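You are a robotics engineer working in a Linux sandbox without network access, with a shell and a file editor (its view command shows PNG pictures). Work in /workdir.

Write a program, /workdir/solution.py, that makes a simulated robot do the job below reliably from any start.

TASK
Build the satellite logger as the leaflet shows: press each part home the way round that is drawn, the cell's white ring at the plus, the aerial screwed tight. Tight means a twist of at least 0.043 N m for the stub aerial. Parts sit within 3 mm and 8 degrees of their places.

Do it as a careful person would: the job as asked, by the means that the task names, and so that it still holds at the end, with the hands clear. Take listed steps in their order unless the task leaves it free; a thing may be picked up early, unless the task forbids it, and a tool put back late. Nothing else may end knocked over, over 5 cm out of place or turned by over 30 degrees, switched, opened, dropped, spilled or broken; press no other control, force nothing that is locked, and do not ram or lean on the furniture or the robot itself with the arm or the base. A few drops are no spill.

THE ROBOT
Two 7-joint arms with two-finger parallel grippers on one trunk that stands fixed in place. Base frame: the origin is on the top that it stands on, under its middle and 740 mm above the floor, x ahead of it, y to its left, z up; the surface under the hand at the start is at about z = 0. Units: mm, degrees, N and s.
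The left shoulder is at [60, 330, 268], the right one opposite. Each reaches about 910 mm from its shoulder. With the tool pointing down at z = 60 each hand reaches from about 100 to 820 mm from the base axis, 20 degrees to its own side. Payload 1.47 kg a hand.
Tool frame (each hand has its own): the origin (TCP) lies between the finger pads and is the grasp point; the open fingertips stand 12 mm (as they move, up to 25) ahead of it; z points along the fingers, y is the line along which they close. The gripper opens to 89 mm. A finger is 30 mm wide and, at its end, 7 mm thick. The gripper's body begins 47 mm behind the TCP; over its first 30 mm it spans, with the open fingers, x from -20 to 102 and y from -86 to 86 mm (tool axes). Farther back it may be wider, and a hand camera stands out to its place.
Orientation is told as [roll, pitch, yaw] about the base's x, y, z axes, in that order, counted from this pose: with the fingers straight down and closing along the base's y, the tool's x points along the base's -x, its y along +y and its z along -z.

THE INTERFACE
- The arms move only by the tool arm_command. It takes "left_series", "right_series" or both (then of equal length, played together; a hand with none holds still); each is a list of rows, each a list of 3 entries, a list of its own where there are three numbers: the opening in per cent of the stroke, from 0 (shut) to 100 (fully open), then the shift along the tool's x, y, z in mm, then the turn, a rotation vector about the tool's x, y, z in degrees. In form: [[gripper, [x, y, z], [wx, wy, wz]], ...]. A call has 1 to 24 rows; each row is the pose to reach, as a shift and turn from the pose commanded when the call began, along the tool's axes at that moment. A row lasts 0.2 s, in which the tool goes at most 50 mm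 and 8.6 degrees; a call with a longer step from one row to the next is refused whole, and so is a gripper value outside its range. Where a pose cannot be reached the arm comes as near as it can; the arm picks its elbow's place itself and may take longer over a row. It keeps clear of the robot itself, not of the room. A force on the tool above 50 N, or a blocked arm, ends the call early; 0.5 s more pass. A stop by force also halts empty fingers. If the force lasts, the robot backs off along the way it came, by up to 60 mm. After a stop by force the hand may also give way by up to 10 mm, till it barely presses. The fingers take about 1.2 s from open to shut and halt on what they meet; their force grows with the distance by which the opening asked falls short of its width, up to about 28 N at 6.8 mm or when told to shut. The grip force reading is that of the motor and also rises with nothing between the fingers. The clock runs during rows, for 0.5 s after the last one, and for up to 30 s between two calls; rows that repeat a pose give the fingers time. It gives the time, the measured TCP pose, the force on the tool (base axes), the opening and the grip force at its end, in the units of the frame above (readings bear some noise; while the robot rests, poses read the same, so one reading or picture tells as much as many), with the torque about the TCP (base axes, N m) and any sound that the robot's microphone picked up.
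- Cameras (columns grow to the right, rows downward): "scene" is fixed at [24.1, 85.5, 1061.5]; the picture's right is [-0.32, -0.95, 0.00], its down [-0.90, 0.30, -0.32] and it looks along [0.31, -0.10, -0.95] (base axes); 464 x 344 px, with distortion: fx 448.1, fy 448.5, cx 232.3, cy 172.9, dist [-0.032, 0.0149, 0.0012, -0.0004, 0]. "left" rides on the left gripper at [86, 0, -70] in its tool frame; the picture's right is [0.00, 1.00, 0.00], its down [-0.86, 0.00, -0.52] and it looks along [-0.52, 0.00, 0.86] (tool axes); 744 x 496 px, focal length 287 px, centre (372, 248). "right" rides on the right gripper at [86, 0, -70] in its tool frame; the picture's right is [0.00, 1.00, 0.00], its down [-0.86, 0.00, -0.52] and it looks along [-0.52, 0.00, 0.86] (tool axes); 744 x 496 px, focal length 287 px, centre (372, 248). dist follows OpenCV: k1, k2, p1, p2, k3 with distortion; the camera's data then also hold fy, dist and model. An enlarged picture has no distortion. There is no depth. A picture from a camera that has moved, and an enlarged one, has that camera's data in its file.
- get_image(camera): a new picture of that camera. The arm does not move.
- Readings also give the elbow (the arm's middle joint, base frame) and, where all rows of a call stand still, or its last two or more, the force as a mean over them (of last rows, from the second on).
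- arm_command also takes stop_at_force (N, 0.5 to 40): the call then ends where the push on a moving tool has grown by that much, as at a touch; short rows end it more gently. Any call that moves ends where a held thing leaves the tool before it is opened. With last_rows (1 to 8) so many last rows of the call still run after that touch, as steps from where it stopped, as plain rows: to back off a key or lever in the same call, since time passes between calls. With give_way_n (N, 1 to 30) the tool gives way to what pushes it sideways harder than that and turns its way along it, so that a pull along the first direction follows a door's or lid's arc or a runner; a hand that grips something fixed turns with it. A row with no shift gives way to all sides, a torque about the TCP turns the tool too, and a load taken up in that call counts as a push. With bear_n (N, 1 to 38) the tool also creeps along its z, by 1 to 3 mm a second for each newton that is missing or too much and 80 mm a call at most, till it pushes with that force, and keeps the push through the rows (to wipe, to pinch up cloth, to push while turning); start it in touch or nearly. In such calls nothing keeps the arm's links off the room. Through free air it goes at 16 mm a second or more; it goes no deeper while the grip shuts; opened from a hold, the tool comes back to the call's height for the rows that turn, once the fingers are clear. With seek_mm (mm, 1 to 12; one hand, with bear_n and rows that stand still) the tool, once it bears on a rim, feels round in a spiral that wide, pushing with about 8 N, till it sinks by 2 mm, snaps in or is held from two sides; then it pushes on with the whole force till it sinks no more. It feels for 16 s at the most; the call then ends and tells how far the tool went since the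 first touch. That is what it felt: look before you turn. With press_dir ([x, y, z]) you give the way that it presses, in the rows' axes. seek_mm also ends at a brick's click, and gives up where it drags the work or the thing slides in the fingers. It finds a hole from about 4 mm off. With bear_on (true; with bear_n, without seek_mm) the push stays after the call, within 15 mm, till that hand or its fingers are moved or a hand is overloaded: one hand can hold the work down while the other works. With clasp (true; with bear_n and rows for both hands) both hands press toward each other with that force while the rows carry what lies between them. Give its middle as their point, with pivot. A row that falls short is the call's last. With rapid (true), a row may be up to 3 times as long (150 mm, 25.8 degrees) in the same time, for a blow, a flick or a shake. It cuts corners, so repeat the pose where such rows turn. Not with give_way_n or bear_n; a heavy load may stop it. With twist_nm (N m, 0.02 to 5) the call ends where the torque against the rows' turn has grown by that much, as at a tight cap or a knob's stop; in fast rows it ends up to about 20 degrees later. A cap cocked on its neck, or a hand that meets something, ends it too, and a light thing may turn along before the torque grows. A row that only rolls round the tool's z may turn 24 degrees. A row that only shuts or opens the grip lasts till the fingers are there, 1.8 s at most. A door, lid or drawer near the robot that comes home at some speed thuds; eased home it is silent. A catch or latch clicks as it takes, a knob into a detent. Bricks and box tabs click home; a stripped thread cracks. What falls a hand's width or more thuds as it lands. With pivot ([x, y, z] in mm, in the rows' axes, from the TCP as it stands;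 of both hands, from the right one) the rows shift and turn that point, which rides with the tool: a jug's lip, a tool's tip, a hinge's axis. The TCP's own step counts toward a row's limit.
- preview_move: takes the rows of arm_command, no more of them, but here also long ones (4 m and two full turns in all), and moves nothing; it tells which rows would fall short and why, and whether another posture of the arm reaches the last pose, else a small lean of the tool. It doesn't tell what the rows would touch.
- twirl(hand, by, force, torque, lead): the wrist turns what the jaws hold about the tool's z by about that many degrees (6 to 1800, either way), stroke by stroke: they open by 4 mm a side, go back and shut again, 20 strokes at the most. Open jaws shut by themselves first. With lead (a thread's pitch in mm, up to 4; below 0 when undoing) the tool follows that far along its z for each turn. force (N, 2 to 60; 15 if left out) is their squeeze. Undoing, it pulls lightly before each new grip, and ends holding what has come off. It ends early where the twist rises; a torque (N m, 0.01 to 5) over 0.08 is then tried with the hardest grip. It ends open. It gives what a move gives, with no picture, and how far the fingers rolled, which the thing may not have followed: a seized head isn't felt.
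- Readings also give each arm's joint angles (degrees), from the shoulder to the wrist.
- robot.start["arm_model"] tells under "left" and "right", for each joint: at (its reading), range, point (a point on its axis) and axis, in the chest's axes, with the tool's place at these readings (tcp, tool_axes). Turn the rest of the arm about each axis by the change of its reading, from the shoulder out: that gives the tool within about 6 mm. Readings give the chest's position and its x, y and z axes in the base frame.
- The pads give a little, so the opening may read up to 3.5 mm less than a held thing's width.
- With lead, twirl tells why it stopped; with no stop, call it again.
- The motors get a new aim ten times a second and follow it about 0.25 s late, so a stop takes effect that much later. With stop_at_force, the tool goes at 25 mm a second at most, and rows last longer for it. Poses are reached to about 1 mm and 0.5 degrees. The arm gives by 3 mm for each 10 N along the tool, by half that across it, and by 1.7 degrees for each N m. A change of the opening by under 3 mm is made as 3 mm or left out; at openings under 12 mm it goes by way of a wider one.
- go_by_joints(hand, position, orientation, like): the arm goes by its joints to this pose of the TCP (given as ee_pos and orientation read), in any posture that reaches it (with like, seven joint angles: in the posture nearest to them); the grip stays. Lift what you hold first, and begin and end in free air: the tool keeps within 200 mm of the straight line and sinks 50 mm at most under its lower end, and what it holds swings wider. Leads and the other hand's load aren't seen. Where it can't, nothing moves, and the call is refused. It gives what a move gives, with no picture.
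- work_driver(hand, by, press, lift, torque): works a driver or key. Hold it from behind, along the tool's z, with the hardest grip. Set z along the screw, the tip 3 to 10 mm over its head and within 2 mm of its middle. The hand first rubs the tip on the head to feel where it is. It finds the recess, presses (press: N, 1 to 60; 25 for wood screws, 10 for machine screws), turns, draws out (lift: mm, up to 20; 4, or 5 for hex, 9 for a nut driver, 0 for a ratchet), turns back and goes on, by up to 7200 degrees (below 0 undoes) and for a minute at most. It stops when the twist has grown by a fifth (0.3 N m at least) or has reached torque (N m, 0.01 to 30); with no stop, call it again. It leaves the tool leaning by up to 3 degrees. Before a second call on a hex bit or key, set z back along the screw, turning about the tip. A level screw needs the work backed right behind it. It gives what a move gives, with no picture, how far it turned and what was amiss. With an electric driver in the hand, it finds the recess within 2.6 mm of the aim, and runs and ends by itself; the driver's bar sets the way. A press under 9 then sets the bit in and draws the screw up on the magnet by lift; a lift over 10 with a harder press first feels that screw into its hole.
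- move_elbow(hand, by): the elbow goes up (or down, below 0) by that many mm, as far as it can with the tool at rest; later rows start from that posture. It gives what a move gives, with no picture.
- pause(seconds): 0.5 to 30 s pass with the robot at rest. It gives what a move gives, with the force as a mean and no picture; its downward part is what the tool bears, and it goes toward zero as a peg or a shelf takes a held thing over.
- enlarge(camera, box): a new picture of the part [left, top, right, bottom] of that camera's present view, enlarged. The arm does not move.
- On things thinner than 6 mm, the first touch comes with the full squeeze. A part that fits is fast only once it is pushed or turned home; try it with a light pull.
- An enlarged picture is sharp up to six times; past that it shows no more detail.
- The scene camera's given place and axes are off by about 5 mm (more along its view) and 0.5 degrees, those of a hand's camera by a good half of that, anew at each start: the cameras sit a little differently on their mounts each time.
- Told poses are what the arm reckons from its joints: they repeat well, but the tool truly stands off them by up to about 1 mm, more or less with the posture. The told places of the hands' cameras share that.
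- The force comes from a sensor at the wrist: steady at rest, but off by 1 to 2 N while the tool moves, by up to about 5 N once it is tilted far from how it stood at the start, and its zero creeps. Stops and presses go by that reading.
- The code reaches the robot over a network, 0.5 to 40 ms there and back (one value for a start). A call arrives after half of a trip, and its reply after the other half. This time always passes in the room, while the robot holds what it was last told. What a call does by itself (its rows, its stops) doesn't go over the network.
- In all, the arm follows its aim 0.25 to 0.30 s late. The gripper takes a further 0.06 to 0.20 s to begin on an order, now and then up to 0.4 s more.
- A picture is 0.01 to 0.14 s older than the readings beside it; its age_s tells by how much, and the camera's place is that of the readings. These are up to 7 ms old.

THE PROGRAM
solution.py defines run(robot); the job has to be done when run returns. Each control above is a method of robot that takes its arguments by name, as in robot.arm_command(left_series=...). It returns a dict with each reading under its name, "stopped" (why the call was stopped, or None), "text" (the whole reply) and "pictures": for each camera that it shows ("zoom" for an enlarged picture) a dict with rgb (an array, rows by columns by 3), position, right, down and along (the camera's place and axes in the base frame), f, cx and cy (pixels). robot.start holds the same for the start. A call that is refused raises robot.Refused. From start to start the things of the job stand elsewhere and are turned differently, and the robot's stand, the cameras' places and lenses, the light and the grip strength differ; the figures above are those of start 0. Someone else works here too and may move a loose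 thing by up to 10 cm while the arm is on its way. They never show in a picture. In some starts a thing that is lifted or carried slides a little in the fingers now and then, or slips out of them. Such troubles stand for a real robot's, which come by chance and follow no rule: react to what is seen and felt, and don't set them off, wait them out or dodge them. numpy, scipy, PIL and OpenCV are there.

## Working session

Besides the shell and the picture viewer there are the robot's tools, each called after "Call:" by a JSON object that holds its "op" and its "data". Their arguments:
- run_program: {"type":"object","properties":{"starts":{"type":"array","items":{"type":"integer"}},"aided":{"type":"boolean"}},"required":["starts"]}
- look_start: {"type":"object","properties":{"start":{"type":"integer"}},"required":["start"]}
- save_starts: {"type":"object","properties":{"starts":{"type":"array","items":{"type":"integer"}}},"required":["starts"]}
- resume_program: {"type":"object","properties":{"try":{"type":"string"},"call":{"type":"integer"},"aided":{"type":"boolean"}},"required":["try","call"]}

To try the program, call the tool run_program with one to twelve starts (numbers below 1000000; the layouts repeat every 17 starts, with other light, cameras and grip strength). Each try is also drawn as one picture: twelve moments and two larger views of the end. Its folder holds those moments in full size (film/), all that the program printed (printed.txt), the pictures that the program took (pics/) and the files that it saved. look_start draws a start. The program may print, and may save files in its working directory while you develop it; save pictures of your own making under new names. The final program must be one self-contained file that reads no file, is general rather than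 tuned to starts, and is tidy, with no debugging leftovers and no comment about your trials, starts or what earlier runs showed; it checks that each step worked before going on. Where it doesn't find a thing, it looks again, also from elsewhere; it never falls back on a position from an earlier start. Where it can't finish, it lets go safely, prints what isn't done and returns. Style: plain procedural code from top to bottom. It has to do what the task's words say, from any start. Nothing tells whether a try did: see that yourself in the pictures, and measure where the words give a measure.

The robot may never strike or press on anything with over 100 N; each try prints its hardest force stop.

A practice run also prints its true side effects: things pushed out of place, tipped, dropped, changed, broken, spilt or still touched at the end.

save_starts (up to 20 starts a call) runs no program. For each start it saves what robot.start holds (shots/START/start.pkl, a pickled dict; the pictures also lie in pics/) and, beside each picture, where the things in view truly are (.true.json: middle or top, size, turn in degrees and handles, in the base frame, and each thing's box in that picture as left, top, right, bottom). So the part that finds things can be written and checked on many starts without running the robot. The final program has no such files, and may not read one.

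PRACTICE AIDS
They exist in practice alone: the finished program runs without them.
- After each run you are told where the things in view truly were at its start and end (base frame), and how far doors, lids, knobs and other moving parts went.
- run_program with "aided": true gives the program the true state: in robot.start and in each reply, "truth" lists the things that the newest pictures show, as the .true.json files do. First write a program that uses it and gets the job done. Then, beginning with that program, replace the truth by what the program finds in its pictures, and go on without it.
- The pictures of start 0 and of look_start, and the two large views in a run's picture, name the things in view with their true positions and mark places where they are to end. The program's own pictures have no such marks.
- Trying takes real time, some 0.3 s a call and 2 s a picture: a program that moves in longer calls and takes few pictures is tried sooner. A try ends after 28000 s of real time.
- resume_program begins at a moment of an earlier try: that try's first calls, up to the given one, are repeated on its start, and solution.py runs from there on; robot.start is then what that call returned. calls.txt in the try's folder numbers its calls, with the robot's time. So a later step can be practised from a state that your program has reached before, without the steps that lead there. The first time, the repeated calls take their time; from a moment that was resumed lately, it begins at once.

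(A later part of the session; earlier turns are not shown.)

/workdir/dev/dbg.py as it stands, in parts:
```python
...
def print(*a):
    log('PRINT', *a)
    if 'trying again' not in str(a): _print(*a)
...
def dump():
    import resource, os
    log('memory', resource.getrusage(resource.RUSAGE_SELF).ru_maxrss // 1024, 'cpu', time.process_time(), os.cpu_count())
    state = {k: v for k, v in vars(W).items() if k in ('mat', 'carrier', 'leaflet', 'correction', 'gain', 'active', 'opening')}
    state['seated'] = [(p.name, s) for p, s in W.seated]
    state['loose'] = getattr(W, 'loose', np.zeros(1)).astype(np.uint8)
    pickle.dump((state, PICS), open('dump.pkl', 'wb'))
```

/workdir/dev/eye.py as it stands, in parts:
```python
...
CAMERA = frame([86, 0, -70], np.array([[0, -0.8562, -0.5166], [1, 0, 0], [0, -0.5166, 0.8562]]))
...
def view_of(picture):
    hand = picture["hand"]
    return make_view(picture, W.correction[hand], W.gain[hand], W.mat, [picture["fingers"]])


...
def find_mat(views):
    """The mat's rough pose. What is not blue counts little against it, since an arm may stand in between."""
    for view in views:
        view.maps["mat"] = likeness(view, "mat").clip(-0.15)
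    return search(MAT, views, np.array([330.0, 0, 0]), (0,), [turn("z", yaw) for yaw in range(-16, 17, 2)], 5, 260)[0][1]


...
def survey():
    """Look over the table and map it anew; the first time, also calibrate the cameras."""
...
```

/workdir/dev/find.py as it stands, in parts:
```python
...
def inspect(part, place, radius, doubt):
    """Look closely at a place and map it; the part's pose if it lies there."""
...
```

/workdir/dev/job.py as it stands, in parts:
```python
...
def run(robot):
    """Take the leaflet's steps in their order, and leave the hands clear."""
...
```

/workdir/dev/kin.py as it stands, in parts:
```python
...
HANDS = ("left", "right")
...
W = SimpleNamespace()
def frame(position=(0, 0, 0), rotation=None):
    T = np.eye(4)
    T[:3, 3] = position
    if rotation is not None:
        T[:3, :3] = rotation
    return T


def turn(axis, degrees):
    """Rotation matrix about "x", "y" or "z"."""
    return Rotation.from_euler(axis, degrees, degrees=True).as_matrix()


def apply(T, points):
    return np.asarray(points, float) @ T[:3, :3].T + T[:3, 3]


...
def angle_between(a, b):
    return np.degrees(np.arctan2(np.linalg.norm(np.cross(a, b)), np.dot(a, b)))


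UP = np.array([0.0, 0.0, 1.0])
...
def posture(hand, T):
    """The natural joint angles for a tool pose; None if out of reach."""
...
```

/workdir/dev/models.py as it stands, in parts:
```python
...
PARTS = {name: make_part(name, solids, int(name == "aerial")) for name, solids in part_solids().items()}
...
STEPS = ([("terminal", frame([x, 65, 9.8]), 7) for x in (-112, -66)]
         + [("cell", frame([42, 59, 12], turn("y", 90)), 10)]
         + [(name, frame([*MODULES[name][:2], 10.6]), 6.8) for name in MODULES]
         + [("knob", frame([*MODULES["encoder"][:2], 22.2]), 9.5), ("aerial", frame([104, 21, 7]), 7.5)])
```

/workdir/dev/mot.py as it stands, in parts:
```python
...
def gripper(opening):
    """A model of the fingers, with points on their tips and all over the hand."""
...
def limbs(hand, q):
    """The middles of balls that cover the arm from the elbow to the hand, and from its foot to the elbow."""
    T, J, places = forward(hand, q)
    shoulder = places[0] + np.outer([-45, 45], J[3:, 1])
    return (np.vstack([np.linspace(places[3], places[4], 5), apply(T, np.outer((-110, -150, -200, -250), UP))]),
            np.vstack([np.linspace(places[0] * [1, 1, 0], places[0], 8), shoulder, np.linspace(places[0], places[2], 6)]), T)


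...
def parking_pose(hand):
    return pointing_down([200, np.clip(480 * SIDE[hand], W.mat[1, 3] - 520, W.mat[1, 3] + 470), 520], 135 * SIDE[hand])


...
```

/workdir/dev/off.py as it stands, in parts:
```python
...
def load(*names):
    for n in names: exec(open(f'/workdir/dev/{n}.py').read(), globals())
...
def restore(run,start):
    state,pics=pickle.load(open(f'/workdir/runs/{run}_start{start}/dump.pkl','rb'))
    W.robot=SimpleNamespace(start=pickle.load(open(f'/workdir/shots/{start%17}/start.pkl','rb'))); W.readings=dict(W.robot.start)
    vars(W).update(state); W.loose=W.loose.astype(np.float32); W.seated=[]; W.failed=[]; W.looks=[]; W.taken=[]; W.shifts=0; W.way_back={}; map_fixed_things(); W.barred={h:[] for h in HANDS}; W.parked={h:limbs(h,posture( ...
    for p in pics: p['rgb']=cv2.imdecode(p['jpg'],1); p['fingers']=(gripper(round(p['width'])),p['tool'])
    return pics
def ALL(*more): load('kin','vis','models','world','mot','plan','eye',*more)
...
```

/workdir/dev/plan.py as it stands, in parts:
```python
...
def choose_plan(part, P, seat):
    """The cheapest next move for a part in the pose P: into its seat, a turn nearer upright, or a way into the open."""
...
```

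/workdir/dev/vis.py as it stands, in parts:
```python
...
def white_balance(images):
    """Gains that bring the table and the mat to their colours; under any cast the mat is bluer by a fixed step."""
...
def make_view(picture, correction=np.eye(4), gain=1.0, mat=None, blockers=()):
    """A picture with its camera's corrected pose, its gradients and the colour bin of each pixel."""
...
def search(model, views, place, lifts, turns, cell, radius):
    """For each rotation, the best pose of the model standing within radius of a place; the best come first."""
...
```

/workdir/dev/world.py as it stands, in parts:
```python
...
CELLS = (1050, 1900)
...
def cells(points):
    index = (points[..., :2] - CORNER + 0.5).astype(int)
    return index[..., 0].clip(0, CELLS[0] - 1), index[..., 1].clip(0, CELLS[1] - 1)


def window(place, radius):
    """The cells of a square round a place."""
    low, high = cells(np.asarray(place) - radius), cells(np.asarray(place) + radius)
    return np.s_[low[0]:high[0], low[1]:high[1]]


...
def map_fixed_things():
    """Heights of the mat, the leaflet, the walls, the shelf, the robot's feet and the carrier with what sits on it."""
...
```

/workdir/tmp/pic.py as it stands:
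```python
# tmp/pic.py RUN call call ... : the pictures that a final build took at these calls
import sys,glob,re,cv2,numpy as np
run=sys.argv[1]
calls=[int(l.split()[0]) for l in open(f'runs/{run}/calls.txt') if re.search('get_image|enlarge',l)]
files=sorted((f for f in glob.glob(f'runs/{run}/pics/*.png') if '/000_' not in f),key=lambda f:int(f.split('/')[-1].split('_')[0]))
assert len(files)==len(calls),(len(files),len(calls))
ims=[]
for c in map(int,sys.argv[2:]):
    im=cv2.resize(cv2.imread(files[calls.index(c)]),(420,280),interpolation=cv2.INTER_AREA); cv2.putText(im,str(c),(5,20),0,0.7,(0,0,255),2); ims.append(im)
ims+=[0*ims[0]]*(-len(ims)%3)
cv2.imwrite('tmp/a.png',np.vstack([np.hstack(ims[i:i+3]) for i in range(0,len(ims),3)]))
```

View /workdir/runs/049_start2014/film.png

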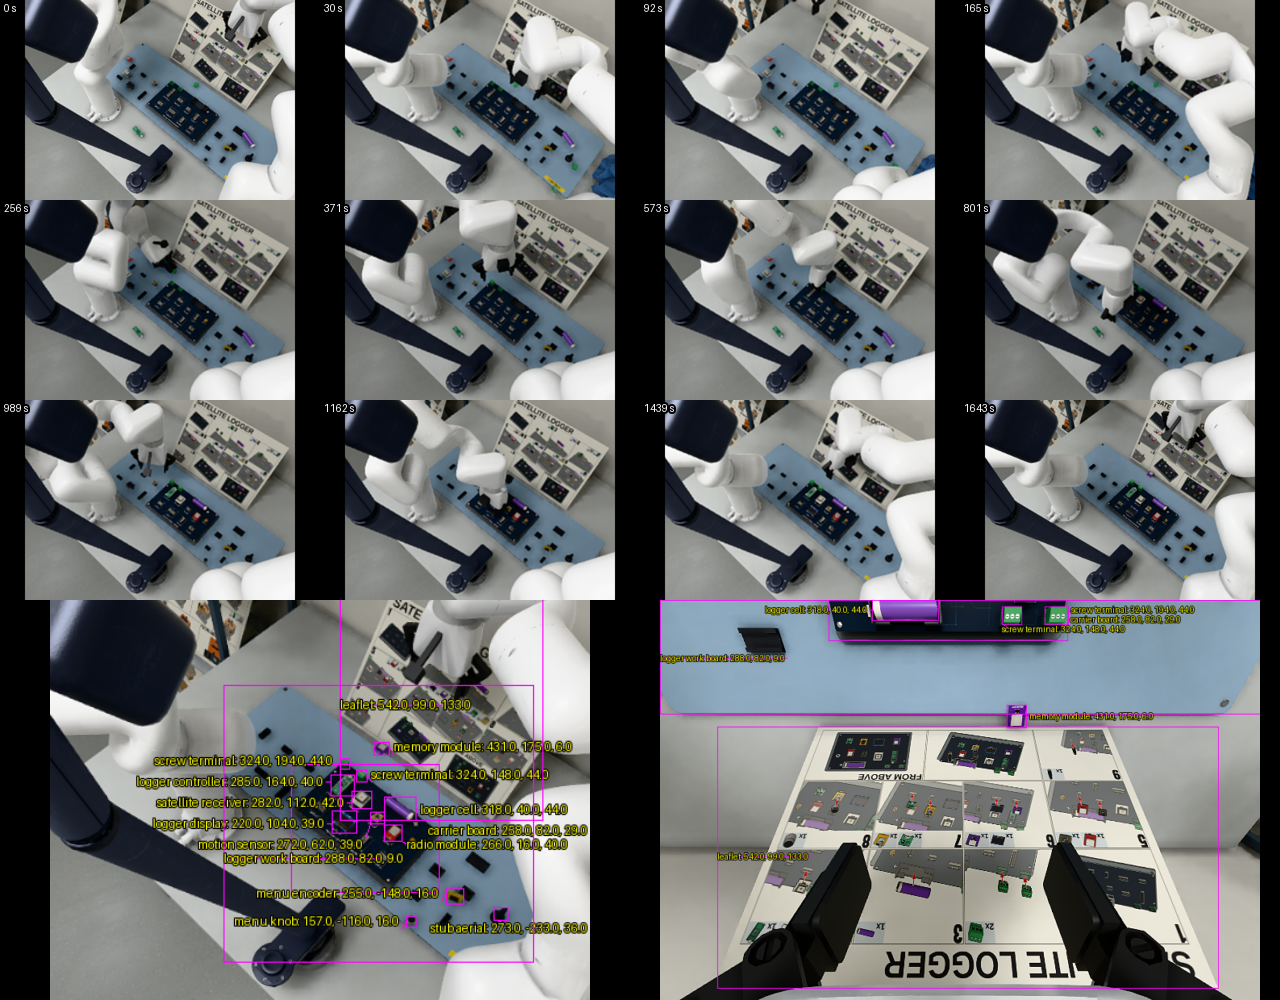

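```bash
cd /workdir; awk '$2>1150' runs/049_start2014/calls.txt | head -150 | awk '{printf "%s %s %s | ", $1,$2,$4} END{print ""}'; cat runs/049_start2014/printed.txt | head -3; cat dev/off.py
```

```text
666 1150.2 arm_command | 667 1151.0 arm_command | 668 1151.7 arm_command | 669 1152.4 arm_command | 670 1153.2 arm_command | 671 1153.9 arm_command | 672 1154.6 arm_command | 673 1155.4 arm_command | 674 1156.1 arm_command | 675 1156.8 arm_command | 676 1157.6 arm_command | 677 1158.3 arm_command | 678 1159.2 arm_command | 679 1161.0 arm_command | 680 1161.7 arm_command | 681 1161.7 enlarge | 682 1178.5 arm_command | 683 1180.9 go_by_joints | 684 1184.2 arm_command | 685 1185.9 arm_command | 686 1185.9 enlarge | 687 1188.2 go_by_joints | 688 1191.5 arm_command | 689 1191.5 enlarge | 690 1192.8 go_by_joints | 691 1195.4 arm_command | 692 1195.4 enlarge | 693 1203.1 arm_command | 694 1204.6 go_by_joints | 695 1208.3 arm_command | 696 1208.3 enlarge | 697 1209.9 arm_command | 698 1210.7 arm_command | 699 1211.4 arm_command | 700 1212.5 arm_command | 701 1214.3 arm_command | 702 1215.4 arm_command | 703 1216.6 arm_command | 704 1219.1 go_by_joints | 705 1220.8 go_by_joints | 706 1222.7 arm_command | 707 1224.8 go_by_joints | 708 1227.4 arm_command | 709 1229.3 arm_command | 710 1229.3 enlarge | 711 1230.6 go_by_joints | 712 1230.6 enlarge | 713 1231.6 go_by_joints | 714 1234.2 arm_command | 715 1234.2 enlarge | 716 1242.0 go_by_joints | 717 1244.5 arm_command | 718 1244.5 get_image | 719 1246.2 go_by_joints | 720 1249.5 arm_command | 721 1249.5 get_image | 722 1250.5 go_by_joints | 723 1253.0 arm_command | 724 1253.0 get_image | 725 1254.9 go_by_joints | 726 1257.5 arm_command | 727 1257.5 get_image | 728 1259.3 go_by_joints | 729 1261.2 go_by_joints | 730 1263.7 arm_command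 | 731 1265.8 go_by_joints | 732 1267.8 go_by_joints | 733 1270.3 arm_command | 734 1270.3 get_image | 735 1271.8 go_by_joints | 736 1274.3 arm_command | 737 1274.3 get_image | 738 1275.4 go_by_joints | 739 1277.9 arm_command | 740 1277.9 get_image | 741 1279.5 go_by_joints | 742 1282.1 arm_command | 743 1282.1 get_image | 744 1297.4 go_by_joints | 745 1300.0 arm_command | 746 1300.0 enlarge | 747 1301.6 go_by_joints | 748 1304.1 arm_command | 749 1304.2 enlarge | 750 1305.8 go_by_joints | 751 1308.4 arm_command | 752 1308.4 enlarge | 753 1320.2 arm_command | 754 1323.1 go_by_joints | 755 1323.1 enlarge | 756 1324.8 go_by_joints | 757 1327.3 arm_command | 758 1327.3 enlarge | 759 1328.3 go_by_joints | 760 1330.8 arm_command | 761 1330.8 enlarge | 762 1343.0 arm_command | 763 1345.2 go_by_joints | 764 1347.4 go_by_joints | 765 1347.4 enlarge | 766 1349.0 go_by_joints | 767 1351.5 arm_command | 768 1351.5 enlarge | 769 1352.5 go_by_joints | 770 1352.5 enlarge | 771 1364.8 arm_command | 772 1366.9 go_by_joints | 773 1368.7 go_by_joints | 774 1370.5 go_by_joints | 775 1372.3 go_by_joints | 776 1374.8 arm_command | 777 1374.8 enlarge | 778 1376.4 go_by_joints | 779 1378.9 arm_command | 780 1378.9 enlarge | 781 1380.7 go_by_joints | 782 1383.2 arm_command | 783 1383.2 enlarge | 784 1394.7 arm_command | 785 1397.5 go_by_joints | 786 1397.5 enlarge | 787 1399.2 go_by_joints | 788 1401.7 arm_command | 789 1401.7 enlarge | 790 1403.5 go_by_joints | 791 1406.8 arm_command | 792 1406.8 enlarge | 793 1416.0 arm_command | 794 1418.3 go_by_joints | 795 1420.3 go_by_joints | 796 1420.3 enlarge | 797 1421.7 go_by_joints | 798 1424.3 arm_command | 799 1424.3 enlarge | 800 1425.3 go_by_joints | 801 1425.3 enlarge | 802 1435.1 arm_command | 803 1437.2 go_by_joints | 804 1439.0 go_by_joints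 | 805 1440.8 go_by_joints | 806 1442.6 go_by_joints | 807 1445.1 arm_command | 808 1445.1 enlarge | 809 1446.6 go_by_joints | 810 1449.1 arm_command | 811 1449.1 enlarge | 812 1450.9 go_by_joints | 813 1453.5 arm_command | 814 1453.5 enlarge | 815 1463.8 arm_command | 
memory: the arm did not get through; trying again
memory: no way to grip it; trying again
memory: no way to grip it; trying again
import sys; sys.path.insert(0,'/workdir/dev')
import numpy as np, cv2
import pickle, time
from scipy.spatial import ConvexHull
from sheet import sheet, rect, gam
np.set_printoptions(suppress=True, precision=2, linewidth=170)
def load(*names):
    for n in names: exec(open(f'/workdir/dev/{n}.py').read(), globals())
def cam(view): return dict(position=view.pose[:3,3], right=view.pose[:3,0], down=view.pose[:3,1], along=view.pose[:3,2], f=view.f, cx=view.centre[0], cy=view.centre[1], rgb=view.rgb)
def overlay(model,T,view,reach=0.5,crop=None,g=0.7,blockers=()):
    im=gam(view.rgb,g).copy(); f=edge_offsets(model,T,view,reach,list(blockers))
    s=1
    if crop:
        c,d=project(view,T[:3,3]+T[:3,:3]@model.hull.mean(0)); r=crop*view.f/d; s=200/r
        M=np.array([[s,0,200-s*c[0]],[0,s,200-s*c[1]]]); im=cv2.warpAffine(im,M,(400,400),flags=cv2.INTER_CUBIC)
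    if f:
        px=project(view,f.points)[0]
        if crop: px=px*s+M[:,2]
        for p,o,w in zip(px,f.offsets,f.weights):
            cv2.circle(im,(int(p[0]*16),int(p[1]*16)),16,(0,255,0) if w>0.4 and abs(o)<0.2 else (255,0,0),-1,cv2.LINE_AA,4)
    return im
def fit_dims(solids, obs, spacing, reach, free, stiff=0.5, drift=0.4, blockers=()):
    """obs: list of [T, views, drift]; free: dict solid index -> string of which among 'xywdlh' may change"""
    model=build(solids,spacing); P=6*len(solids); H=np.eye(P)/stiff**2; g=np.zeros(P)
    mask=np.array([c in free.get(i,'') for i in range(len(solids)) for c in 'xywdlh'])
    res=[]
    for ob in obs:
        T,views=ob[0],ob[1]; n=6+3*len(views); rows=[];o=[];w=[]
        if len(ob)<3: ob.append(np.zeros((len(views),3)))
        for k,v in enumerate(views):
            f=edge_offsets(model,shifted(T,ob[2][k]),v,reach,list(blockers))
            if not f: continue
            B=np.zeros((len(f.offsets),n+P)); B[:,:3]=f.normals; B[:,3:6]=np.cross(f.points-T[:3,3],f.normals); B[:,6+3*k:9+3*k]=f.normals
            nl=f.normals@T[:3,:3]
            for r,(e,m) in enumerate(zip(f.edges,nl)):
                i=int(e[12])//2; s=solids[i]; a=(e[:3]-s.middle)/s.half
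                B[r,n+6*i:n+6*i+6]=[m[0],m[1],m[0]*a[0]/2,m[1]*a[1]/2,m[2]*(1-a[2])/2,m[2]*(1+a[2])/2]
                if s.half[2]<0.3: B[r,n+6*i+4:n+6*i+6]=[0,m[2]]
                if s.sides>4: B[r,n+6*i+2]+=B[r,n+6*i+3]; B[r,n+6*i+3]=0
            rows.append(B);o.append(f.offsets);w.append(f.weights)
        if not rows: continue
        B=np.vstack(rows); B[:,n:]*=mask; o=np.concatenate(o); w=np.concatenate(w)/(1+(o/(0.45*reach))**2)**2/0.3**2
        A=(B.T*w)@B; b=(B.T*w)@o
        A[:n,:n]+=np.diag(np.r_[[1e-3]*6,[1/drift**2 if len(views)>1 else 1e6]*(n-6)]); b[6:n]-=ob[2].ravel()/drift**2
        Ai=np.linalg.inv(A[:n,:n]); H+=A[n:,n:]-A[n:,:n]@Ai@A[:n,n:]; g+=b[n:]-A[n:,:n]@Ai@b[:n]
        res.append((ob,Ai,A[:n,n:],b[:n]))
    d=np.linalg.solve(H,g)
    for ob,Ai,C,b in res:
        st=Ai@(b-C@d); ob[0]=moved(ob[0],st,np.eye(3)); ob[2]=ob[2]+st[6:].reshape(-1,3)
    for s,e in zip(solids,d.reshape(-1,6)):
        if s.half[2]<0.3: e[4]=e[5]
        if s.sides>4: e[3]=e[2]
        s.middle=s.middle+[e[0],e[1],(e[4]+e[5])/2]; s.half=s.half+[e[2]/2,e[3]/2,(e[5]-e[4])/2]
    return np.abs(d).max()
def show(solids,idx=None):
    for i,s in enumerate(solids):
        if idx is None or i in idx: print(i,s.colour,'rod' if s.sides>4 else 'box',np.round([s.middle[0],s.middle[1],2*s.half[0],2*s.half[1],s.middle[2]-s.half[2],s.middle[2]+s.half[2]],2))
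def restore(run,start):
    state,pics=pickle.load(open(f'/workdir/runs/{run}_start{start}/dump.pkl','rb'))
    W.robot=SimpleNamespace(start=pickle.load(open(f'/workdir/shots/{start%17}/start.pkl','rb'))); W.readings=dict(W.robot.start)
    vars(W).update(state); W.loose=W.loose.astype(np.float32); W.seated=[]; W.failed=[]; W.looks=[]; W.taken=[]; W.shifts=0; W.way_back={}; map_fixed_things(); W.barred={h:[] for h in HANDS}; W.parked={h:limbs(h,posture(h,parking_pose(h))) for h in HANDS}
    for p in pics: p['rgb']=cv2.imdecode(p['jpg'],1); p['fingers']=(gripper(round(p['width'])),p['tool'])
    return pics
def ALL(*more): load('kin','vis','models','world','mot','plan','eye',*more)
def heat(area=None):
    area=area or np.s_[230:830,int(W.mat[1,3]+950-620):int(W.mat[1,3]+950+560)]
    return cv2.applyColorMap((np.sqrt(np.maximum(W.loose,W.fixed*(W.fixed>8))[area]/170).clip(0,1)*255).astype(np.uint8)[::-1,::-1],cv2.COLORMAP_TURBO)[...,::-1]
```

View /workdir/runs/049_start2014/film/11_1643s.png

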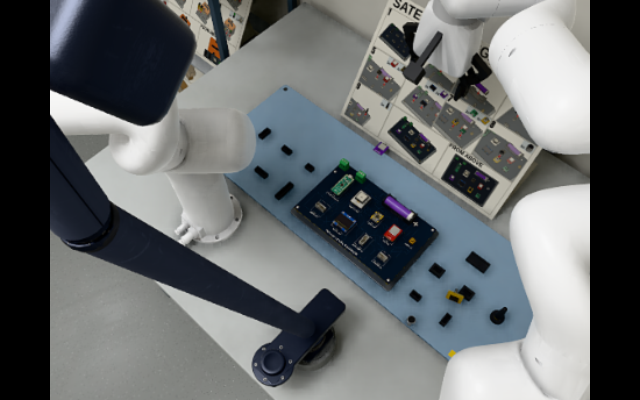

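```bash
cd /workdir; for d in runs/04*_start*; do s=${d##*start}; [ -f $d/dump.pkl ] && echo -n "${d#runs/}:$((s%17)) "; done; echo; cat tmp/s10.py; cat tmp/par.sh; cat tmp/p9.py; nproc; python3 tmp/pic.py 049_start2014 696 710 746 749 752 755
```

```text
040_start74:6 040_start77:9 040_start80:12 040_start81:13 040_start83:15 040_start84:16 041_start85:0 041_start86:1 041_start87:2 041_start88:3 042_start89:4 042_start90:5 043_start91:6 043_start92:7 043_start93:8 043_start94:9 043_start95:10 043_start96:11 044_start100:15 044_start101:16 044_start110:8 044_start97:12 044_start98:13 044_start99:14 046_start1004:1 046_start1006:3 047_start1014:11 047_start1016:13 047_start1017:14 047_start1018:15 047_start1019:16 048_start1009:6 048_start1012:9 048_start1033:13 
exec(open('dev/off.py').read()); ALL('find')
def log(*a): pass
pics=restore('047',1016); part=PARTS['controller']; seat=W.carrier@STEPS[4][1]
def say(pl): 
    T=pl.start@pl.grasp
    return '%s %s c%.1f lean %.0f skew %.0f axis %d z %s size %s way %s'%(pl.hand,pl.kind,pl.cost,angle_between(T[:3,2],-UP),np.degrees(np.arccos(np.abs(pl.grasp[:3,1]).max().clip(0,1))),np.abs(pl.grasp[:3,1]).argmax(),T[:3,2],getattr(pl,'size',0),(pl.goal-pl.start)[:3,3].round())
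for x,y,yaw in ((68.4,239.7,94),(69.7,238.3,94),(44.3,260,79),(20,268,60),(60,250,90),(110,270,130),(140,330,0),(90,-40,0),(75,0,0),(30,150,20),(0,200,90)):
    P=standing(part,turn('z',yaw),np.array([x,y,0])); t=time.time()
    try: pl=choose_plan(part,P,seat); print(x,y,yaw,say(pl),'%.0fs'%(time.time()-t))
    except Trouble: print(x,y,yaw,'NONE')
    print('     ',say(min(draggings(part,P,seat),key=lambda p:p.cost)))
#!/bin/bash
# run a test on both halves of the layouts: tmp/par.sh tmp/g1.py args
export OMP_NUM_THREADS=1 OPENBLAS_NUM_THREADS=1; f=$1; shift
python3 $f 0 "$@" > tmp/o0.txt 2>&1 & python3 $f 1 "$@" > tmp/o1.txt 2>&1; wait; cat tmp/o0.txt tmp/o1.txt | sort -n -s -k1,1
exec(open('dev/set.py').read())
for k in range(int(sys.argv[1]),17,2):
    out=[]
    for part,P,seat in scenes(k):
        try: pl=choose_plan(part,P,seat)
        except Trouble: out.append(part.name[:4]+' NONE'); continue
        G=pl.grasp; tip=apply(G,[0,0,fingertip(pl.size)]); corners=np.vstack(corners_of(part.grip)); ov=((tip-corners)@G[:3,2]).max()
        out.append('%s%s%.0f%s'%(part.name[:3],{'seat':':','turn':'T','shift':'S'}[pl.kind],pl.cost,'(ov%.1f)'%ov if ov<3.2 else ''))
        try:
            W.looks=[]; point=apply(P,part.middle); tr=travel; travel=lambda *a:None; pf=picture_from; vo=view_of; picture_from=lambda *a:0; view_of=lambda p:0; look_closely(point,50)
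        except Trouble: out[-1]+=' NOLOOK'
        finally: travel=tr; picture_from=pf; view_of=vo
    print(k,' '.join(out),flush=True)
2
```

View /workdir/tmp/a.png

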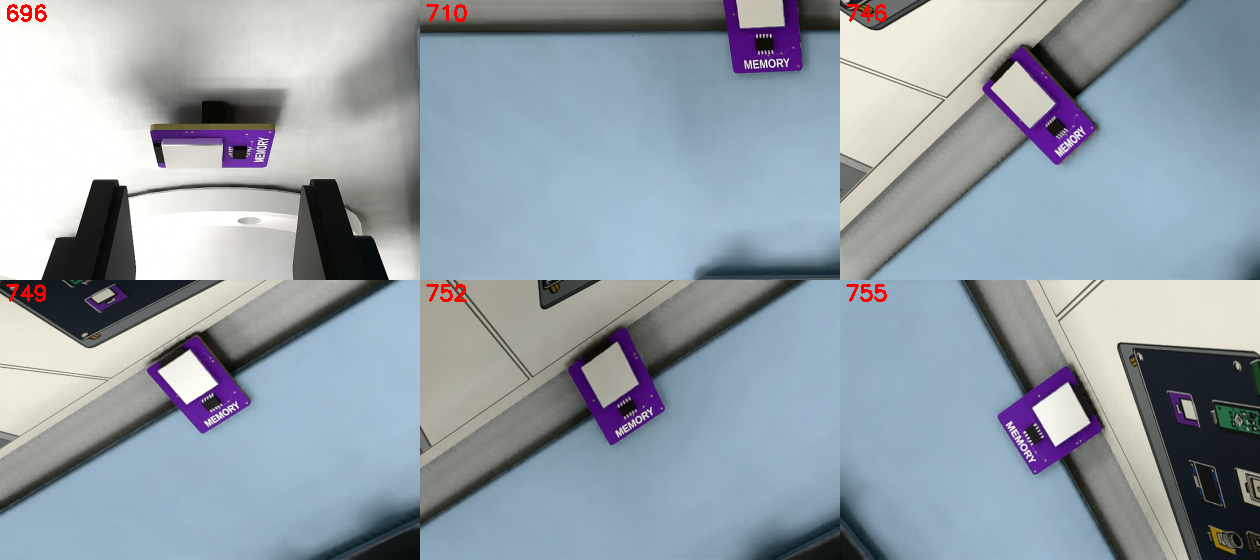

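```bash
cd /workdir; cat > tmp/u1.py <<'E'
exec(open('dev/off.py').read()); ALL('find')
def log(*a): pass
pics=restore('044',110); W.seated=[(PARTS[n],s) for n,s,_ in STEPS[:8]]; map_fixed_things()
print(W.mat[:3,3], W.leaflet[:3,3], W.mat[:2,0], W.leaflet[:2,0])
part=PARTS['memory']; seat=W.carrier@STEPS[8][1]; print(STEPS[8][0])
def say(pl): 
    T=pl.start@pl.grasp
    return '%s %s c%.1f lean %.0f skew %.0f axis %d z %s size %s pos %s'%(pl.hand,pl.kind,pl.cost,angle_between(T[:3,2],-UP),np.degrees(np.arccos(np.abs(pl.grasp[:3,1]).max().clip(0,1))),np.abs(pl.grasp[:3,1]).argmax(),T[:3,2],getattr(pl,'size',0),T[:3,3])
W.loose[window(np.array([431,175,0]),45)]=0
print(W.fixed[cells(np.array([[x,175,0] for x in range(420,470,2)]))])
for dx in (0,):
  for dz in (-0.7,0,0.7):
    P=frame([431+dx,175,8.3+dz],turn('z',-88)); t=time.time()
    try: pl=choose_plan(part,P,seat); print(dx,dz,say(pl),'%.0fs'%(time.time()-t))
    except Trouble: print(dx,dz,'NONE')
for d in ('043_start93','044_start110','043_start94','043_start95','043_start96','044_start97','044_start98','044_start99','044_start100','044_start101','046_start1004','046_start1006','047_start1017','047_start1018','047_start1019','048_start1009'):
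    st,_=pickle.load(open(f'runs/{d}/dump.pkl','rb')); print(d,int(d.split('start')[1])%17,apply(np.linalg.inv(st['mat']),st['leaflet'][:3,3]))
E
python3 tmp/u1.py
```

```text
[285.99  83.41  -0.  ] [455.91 123.71   0.01] [1. 0.] [ 1.   -0.02]
memory
[ 8.    8.    8.    0.    0.    0.    0.    0.    0.    0.    0.    0.    0.    0.    0.    0.    0.    0.    0.    1.87  6.37 10.87 15.37 19.87 24.36]
0 -0.7 right shift c5.8 lean 15 skew 0 axis 0 z [ 0.26  0.01 -0.97] size 24.0 pos [438.13 175.25  30.51] 2s
0 0 right shift c5.7 lean 15 skew 0 axis 0 z [ 0.26  0.01 -0.97] size 24.0 pos [438.13 175.25  31.21] 2s
0 0.7 right shift c5.7 lean 15 skew 0 axis 0 z [ 0.26  0.01 -0.97] size 24.0 pos [438.13 175.25  31.91] 2s
043_start93 8 [169.7   40.35  -0.19]
044_start110 8 [170.  40.  -0.]
043_start94 9 [166.  40.   0.]
043_start95 10 [185.   0.  -0.]
043_start96 11 [168.  40.   0.]
044_start97 12 [171.42 -60.31  -0.02]
044_start98 13 [162.99 -59.83  -0.02]
044_start99 14 [172.  -0.   0.]
044_start100 15 [188.33  99.37   0.  ]
044_start101 16 [172.97  20.06  -0.01]
046_start1004 1 [186.08  79.92  -0.02]
046_start1006 3 [173. -80.   0.]
047_start1017 14 [172.   0.   0.]
047_start1018 15 [188.44  99.94  -0.01]
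047_start1019 16 [173.37  39.73  -0.03]
048_start1009 6 [164.08 -40.19  -0.01]
```

```bash
cd /workdir; ls runs/049_start2014/pics | head -40 | tr '\n' ' '; cat runs/049_start2014/pics/002_*.json | head -50; grep -nE "get_image|enlarge" runs/049_start2014/calls.txt | head -18 | tr '\n' ' '; sed -n 1,110p dev/vis.py
```

```text
000_left.json 000_left.png 000_right.json 000_right.png 000_scene.json 000_scene.png 001_scene.json 001_scene.png 013_right.json 013_right.png 017_right.json 017_right.png 020_right.json 020_right.png 024_right.json 024_right.png 033_left.json 033_left.png 037_left.json 037_left.png 040_left.json 040_left.png 044_left.json 044_left.png 049_zoom.json 049_zoom.png 053_zoom.json 053_zoom.png 057_zoom.json 057_zoom.png 066_zoom.json 066_zoom.png 069_zoom.json 069_zoom.png 073_zoom.json 073_zoom.png 077_zoom.json 077_zoom.png 079_zoom.json 079_zoom.png 1:1 0.0 s get_image 10:10 19.4 s get_image 13:13 24.9 s get_image 16:16 28.6 s get_image 19:19 32.8 s get_image 26:26 45.9 s get_image 29:29 51.6 s get_image 32:32 55.2 s get_image 35:35 59.7 s get_image 39:39 70.2 s enlarge 42:42 75.4 s enlarge 45:45 80.6 s enlarge 51:51 103.5 s enlarge 54:54 108.7 s enlarge 57:57 114.0 s enlarge 60:60 148.0 s enlarge 62:62 150.1 s enlarge 65:65 154.7 s enlarge 

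# ---------------------------------------------------------------- solid models

def box(colour, x, y, width, depth, low, high, rim=None, sides=4, taper=1.0):
    """An upright box; rim is the colour of its sides where that differs."""
    return SimpleNamespace(colour=colour, rim=rim or colour, sides=sides, taper=taper,
                           middle=np.array([x, y, (low + high) / 2]), half=np.array([width, depth, high - low]) / 2)


def rod(colour, x, y, diameter, low, high, rim=None, taper=1.0):
    return box(colour, x, y, diameter, diameter, low, high, rim, 24, taper)


def corners_of(solid):
    """The lower and the upper corners of a solid."""
    angles = np.arange(solid.sides) * 2 * np.pi / solid.sides
    ring = np.array([[1, -1], [1, 1], [-1, 1], [-1, -1]]) if solid.sides == 4 else np.c_[np.cos(angles), np.sin(angles)]
    return [solid.middle + solid.half * np.c_[ring * scale, np.full(solid.sides, z)]
            for scale, z in ((1, -1), (solid.taper, 1))]


def unit(vectors):
    return vectors / (np.linalg.norm(vectors, axis=-1, keepdims=True) + 1e-12)


def spread(length, spacing):
    count = max(1, int(round(length / spacing)))
    return (np.arange(count) + 0.5) / count


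def build(solids, spacing):
    """A model: the planes of each solid, and sample points along the edges and on the faces.

    An edge row holds the point, the direction, the normals of both faces and their colour numbers.
    A face row holds the point, the normal, the area and the colour number.
    """
    planes, edges, faces = [], [], []
    for index, solid in enumerate(solids):
        cap, rim, height = 2 * index, 2 * index + 1, 2 * solid.half[2]
        lower, upper = corners_of(solid)
        normals = unit(np.cross(np.roll(lower, -1, axis=0) - lower, upper - lower))
        planes.append((np.vstack([normals, UP, -UP]), np.r_[(normals * lower).sum(1), upper[0, 2], -lower[0, 2]] - 0.01))
        for k, normal in enumerate(normals):
            following = (k + 1) % solid.sides
            for ring, out in ((upper, UP), (lower, -UP)):
                side = ring[following] - ring[k]
                length = np.linalg.norm(side)
                edges += [np.r_[ring[k] + t * side, unit(side), normal, out, rim, cap] for t in spread(length, spacing)]
            if height > 1:
                rise = upper[k] - lower[k]
                edges += [np.r_[lower[k] + t * rise, unit(rise), normal, normals[k - 1], rim, rim]
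                          for t in spread(height, spacing)]
                points = [lower[k] + t * rise + s * side * (1 + t * (solid.taper - 1))
                          for s in spread(length, 2 * spacing) for t in spread(height, 2 * spacing)]
                faces += [np.r_[point, normal, length * height / len(points), rim] for point in points]
        xs, ys = (2 * spread(2 * half, 2 * spacing) - 1 for half in solid.half[:2])
        for scale, z in ((1, -1), (solid.taper, 1)):
            area = 4 * solid.half[0] * solid.half[1] * scale ** 2 / len(xs) / len(ys)
            faces += [np.r_[solid.middle + solid.half * (x * scale, y * scale, z), z * UP, area, cap]
                      for x in xs for y in ys if solid.sides == 4 or np.hypot(x, y) < 1]
    corners = np.vstack([ring for solid in solids for ring in corners_of(solid)])
    model = SimpleNamespace(solids=solids, planes=planes, edges=np.array(edges), faces=np.array(faces),
                            colours=np.array([(solid.colour, solid.rim) for solid in solids]).ravel(),
                            hull=corners[ConvexHull(corners).vertices])
    model.faces = model.faces[~hidden(model, model.faces[:, :3], model.faces[:, :3] + 0.3 * model.faces[:, 3:6])]
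    return model


def hidden(model, points, eye):
    """Which of the points a solid of the model hides from the eye."""
    result = np.zeros(len(points), bool)
    for normal, offset in model.planes:
        rate = (eye - points) @ normal.T
        rate[np.abs(rate) < 1e-9] = 1e-9
        t = (offset - points @ normal.T) / rate
        first = np.where(rate < 0, t, 0).max(1).clip(0)
        result |= np.where(rate > 0, t, 1).min(1).clip(None, 1) > first
    return result


# ---------------------------------------------------------------- pictures

def project(view, points):
    """Array positions (column, row) and depths of points in the base frame."""
    local = (points - view.pose[:3, 3]) @ view.pose[:3, :3]
    depth = np.maximum(local[..., 2], 1e-3)
    return view.f * local[..., :2] / depth[..., None] + view.centre, depth


def inside(view, pixels, margin=0):
    rows, columns = view.rgb.shape[:2]
    return (pixels >= margin).all(-1) & (pixels[..., 0] <= columns - 1 - margin) & (pixels[..., 1] <= rows - 1 - margin)


def sample(image, pixels, mode=cv2.INTER_LINEAR):
    return cv2.remap(image, pixels.astype(np.float32), None, mode, borderMode=cv2.BORDER_REPLICATE)


def blocked(view, points, blockers):
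    """Which of the points other things (pairs of model and pose) hide in the view."""
    result = np.zeros(len(points), bool)
    for model, T in blockers:
        back = np.linalg.inv(T)
        result |= hidden(model, apply(back, points), apply(back, view.pose[:3, 3]))
    return result


def edge_offsets(model, T, view, reach, blockers):
    """How far the picture's edges lie from the outlines of the model's colours, in mm across the view."""cat: 'runs/049_start2014/pics/002_*.json': No such file or directory
```

```bash
cd /workdir; cat runs/049_start2014/pics/013_right.json | tr -d '\n ' | cut -c1-900; echo; cat runs/049_start2014/pics/049_zoom.json | tr -d '\n ' | cut -c1-900; echo; grep -n "def make_view" -A22 dev/vis.py
```

```text
{"position":[485.8,-25.3,309.3],"right":[0.0002,-1.0,0.0018],"down":[-0.8559,0.0006,0.5171],"along":[-0.5171,-0.0016,-0.8559],"f":287.3,"cx":372.0,"cy":248.0,"age_s":0.093}

{"position":[215.4,48.5,235.8],"right":[-0.6257,0.78,0.0034],"down":[0.6709,0.5359,0.5126],"along":[0.3981,0.323,-0.8586],"f":421.6,"cx":372.7,"cy":363.9,"age_s":0.086}

238:def make_view(picture, correction=np.eye(4), gain=1.0, mat=None, blockers=()):
239-    """A picture with its camera's corrected pose, its gradients and the colour bin of each pixel."""
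240-    axes = np.c_[picture["right"], picture["down"], picture["along"]]
241-    told = frame(picture["position"], Rotation.from_matrix(axes).as_matrix())
242-    smooth = cv2.GaussianBlur(picture["rgb"].astype(np.float32), (0, 0), 0.9)
243-    view = SimpleNamespace(rgb=picture["rgb"], f=picture["f"], centre=np.array([picture["cx"], picture["cy"]]) - 0.5,
244-                           told=told, pose=told @ correction, blockers=list(blockers), maps={},
245-                           slopes=[cv2.Sobel(smooth, -1, dx, 1 - dx, scale=1 / 8) for dx in (1, 0)])
246-    ground = 1
247-    if mat is not None:
248-        rows, columns = np.indices(smooth.shape[:2])
249-        rays = np.dstack([columns - view.centre[0], rows - view.centre[1], 0 * rows + view.f]) @ view.pose[:3, :3].T
250-        points = view.pose[:3, 3] + rays * (view.pose[2, 3] - MAT_TOP / 2) / np.maximum(-rays[..., 2:], 1)
251-        ground = np.digitize(within_mat(mat, points), (-6, 6))
252-    view.balanced = (smooth * gain).clip(0, 255).astype(np.uint8)
253-    view.bins = (view.balanced // 6 @ np.array([43 * 43, 43, 1]) + ground * 43 ** 3).astype(np.int32)
254-    return view
255-
256-
257-def within_mat(mat, points):
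258-    """How far (mm) the points lie inside the mat's outline."""
259-    return (np.array(MAT_SIZE) / 2 - np.abs(apply(np.linalg.inv(mat), points)[..., :2])).min(-1)
260-
```

```bash
cd /workdir; cat > dev/rep.py <<'E'
# replay the pictures of a final-build run offline
import glob, re, json
def open_run(run):
    global FILES, QUEUE
    calls=[int(l.split()[0]) for l in open(f'runs/{run}/calls.txt') if re.search('get_image|enlarge',l)]
    files=sorted((f for f in glob.glob(f'runs/{run}/pics/*.png') if '/000_' not in f),key=lambda f:int(f.split('/')[-1].split('_')[0]))
    FILES=dict(zip(calls,files)); QUEUE=calls
    start=int(run.split('start')[1])
    W.robot=SimpleNamespace(start=pickle.load(open(f'/workdir/shots/{start%17}/start.pkl','rb'))); W.readings=dict(W.robot.start)
    W.active,W.snapped,W.way_back='right',False,{}
    W.opening, W.correction = {hand: 88.8 for hand in HANDS}, {hand: np.eye(4) for hand in HANDS}
    W.carrier, W.contrast, W.surveys, W.seated, W.calibrated, W.barred = None, None, 0, [], [], {hand: [] for hand in HANDS}
    W.failed,W.looks,W.shifts=[],[],0
    W.mat=find_mat([make_view(p:=pic(1),gain=white_balance([p['rgb']]))]); W.leaflet, W.loose = W.mat @ frame([160, 0, 0]), np.zeros(CELLS, np.float32); map_fixed_things()
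    W.parked = {hand: limbs(hand, posture(hand, parking_pose(hand))) for hand in HANDS}
def pic(c,hand=None):
    f=FILES[c]; p={k:np.array(v) if isinstance(v,list) else v for k,v in json.load(open(f[:-3]+'json')).items()}; p['rgb']=cv2.imread(f)[...,::-1].copy()
    name=f.split('_')[-1][:-4]; hand=name if name in HANDS else hand
    T=frame(p['position'],Rotation.from_matrix(np.c_[p['right'],p['down'],p['along']]).as_matrix())@np.linalg.inv(CAMERA)
    return dict(p,hand=hand,fingers=(gripper(89),T))
def seek(c):
    global QUEUE
    QUEUE=[k for k in FILES if k>=c]
def travel(hand,T): W.active=hand
def take_picture(hand,point=None,radius=None): return pic(QUEUE.pop(0),hand)
def picture_from(hand,T,point=None,radius=None): W.active=hand; return take_picture(hand)
def log(*a): print(*a)
E
cat > tmp/u2.py <<'E'
exec(open('dev/off.py').read()); ALL('find','rep')
open_run('049_start2014'); seek(10); survey()
print(apply(np.linalg.inv(W.mat),W.leaflet[:3,3]))
W.seated=[(PARTS[n],s) for n,s,_ in STEPS[:8]]; map_fixed_things(); seek(718); W.active='left'; survey()
part=PARTS['memory']; seat=W.carrier@STEPS[8][1]
out=[]
for c in (746,755,765,777):
  for hand in HANDS:
    views=[view_of(pic(k,hand)) for k in [k for k in FILES if k>=c][:3]]
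    look_closely=lambda *a:views
    P=inspect(part,np.array([431.,175,0]),20,0.02); print(c,hand,P[:3,3],P[2,:3])
    out.append((P,W.loose.copy()))
    try: pl=choose_plan(part,P,seat); print('   ',pl.kind,pl.cost)
    except Trouble: print('    NONE')
pickle.dump((dict(mat=W.mat,carrier=W.carrier,leaflet=W.leaflet,correction=W.correction,gain=W.gain),out),open('tmp/u2.pkl','wb'))
print(W.fixed[cells(np.array([[x,175,0] for x in range(420,470,2)]))]); print(W.loose[cells(np.array([[x,195,0] for x in range(420,470,2)]))])
E
time python3 tmp/u2.py
```

```text
survey [286.36  82.52  -0.  ] [258.5   82.07  31.5 ] [447.35 102.59   0.01]
[161.  20.  -0.]
survey [286.74  82.7   -0.  ] [258.5   82.07  31.5 ] [447.35 102.59   0.01]
inspect memory [431. 175.   0.] [434.15 175.66   5.59] evidence 0.905808826594707 tilt 0.37388881582501304
746 left [433.1  175.62   5.95] [-0.01 -0.    1.  ]
    NONE
inspect memory [431. 175.   0.] [431.47 174.83   8.1 ] evidence 0.9071748923964157 tilt 0.42017795853131035
746 right [430.43 174.79   8.46] [-0.01 -0.    1.  ]
    NONE
inspect memory [431. 175.   0.] [430.87 177.55   5.75] evidence 0.9117955333511405 tilt 0.26205198076363995
755 left [429.83 177.51   6.11] [ 0. -0.  1.]
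    NONE
inspect memory [431. 175.   0.] [431.75 174.94   8.23] evidence 0.91157654398028 tilt 0.31512450649643964
755 right [430.7  174.91   8.59] [ 0. -0.  1.]
    NONE
inspect memory [431. 175.   0.] [430.41 172.66   4.31] evidence 0.8592352176533727 tilt 0.25197321010684826
765 left [429.36 172.63   4.66] [0. 0. 1.]
    NONE
inspect memory [431. 175.   0.] [432.27 174.75   6.84] evidence 0.8557670272005352 tilt 0.2802983912872157
765 right [431.22 174.72   7.19] [0. 0. 1.]
    NONE
inspect memory [431. 175.   0.] [434.12 175.53   5.59] evidence 0.8944072415921188 tilt 0.3576894976397756
777 left [433.07 175.49   5.95] [-0. -0.  1.]
    NONE
inspect memory [431. 175.   0.] [431.44 174.7    8.09] evidence 0.8969723062996624 tilt 0.41066019810371757
777 right [430.4  174.66   8.45] [-0.   -0.01  1.  ]
    NONE
[ 8.    8.    8.    8.    0.    0.    0.    0.    0.    0.    0.    0.    0.    2.73  7.22 11.72 16.22 20.71 25.21 29.71 34.21 38.7  43.2  47.7  52.19]
[0. 0. 0. 0. 0. 0. 0. 0. 0. 0. 0. 0. 0. 0. 0. 0. 0. 0. 0. 0. 0. 0. 0. 0. 0.]
real	1m59.648s
user	1m57.233s
sys	0m3.017s
```

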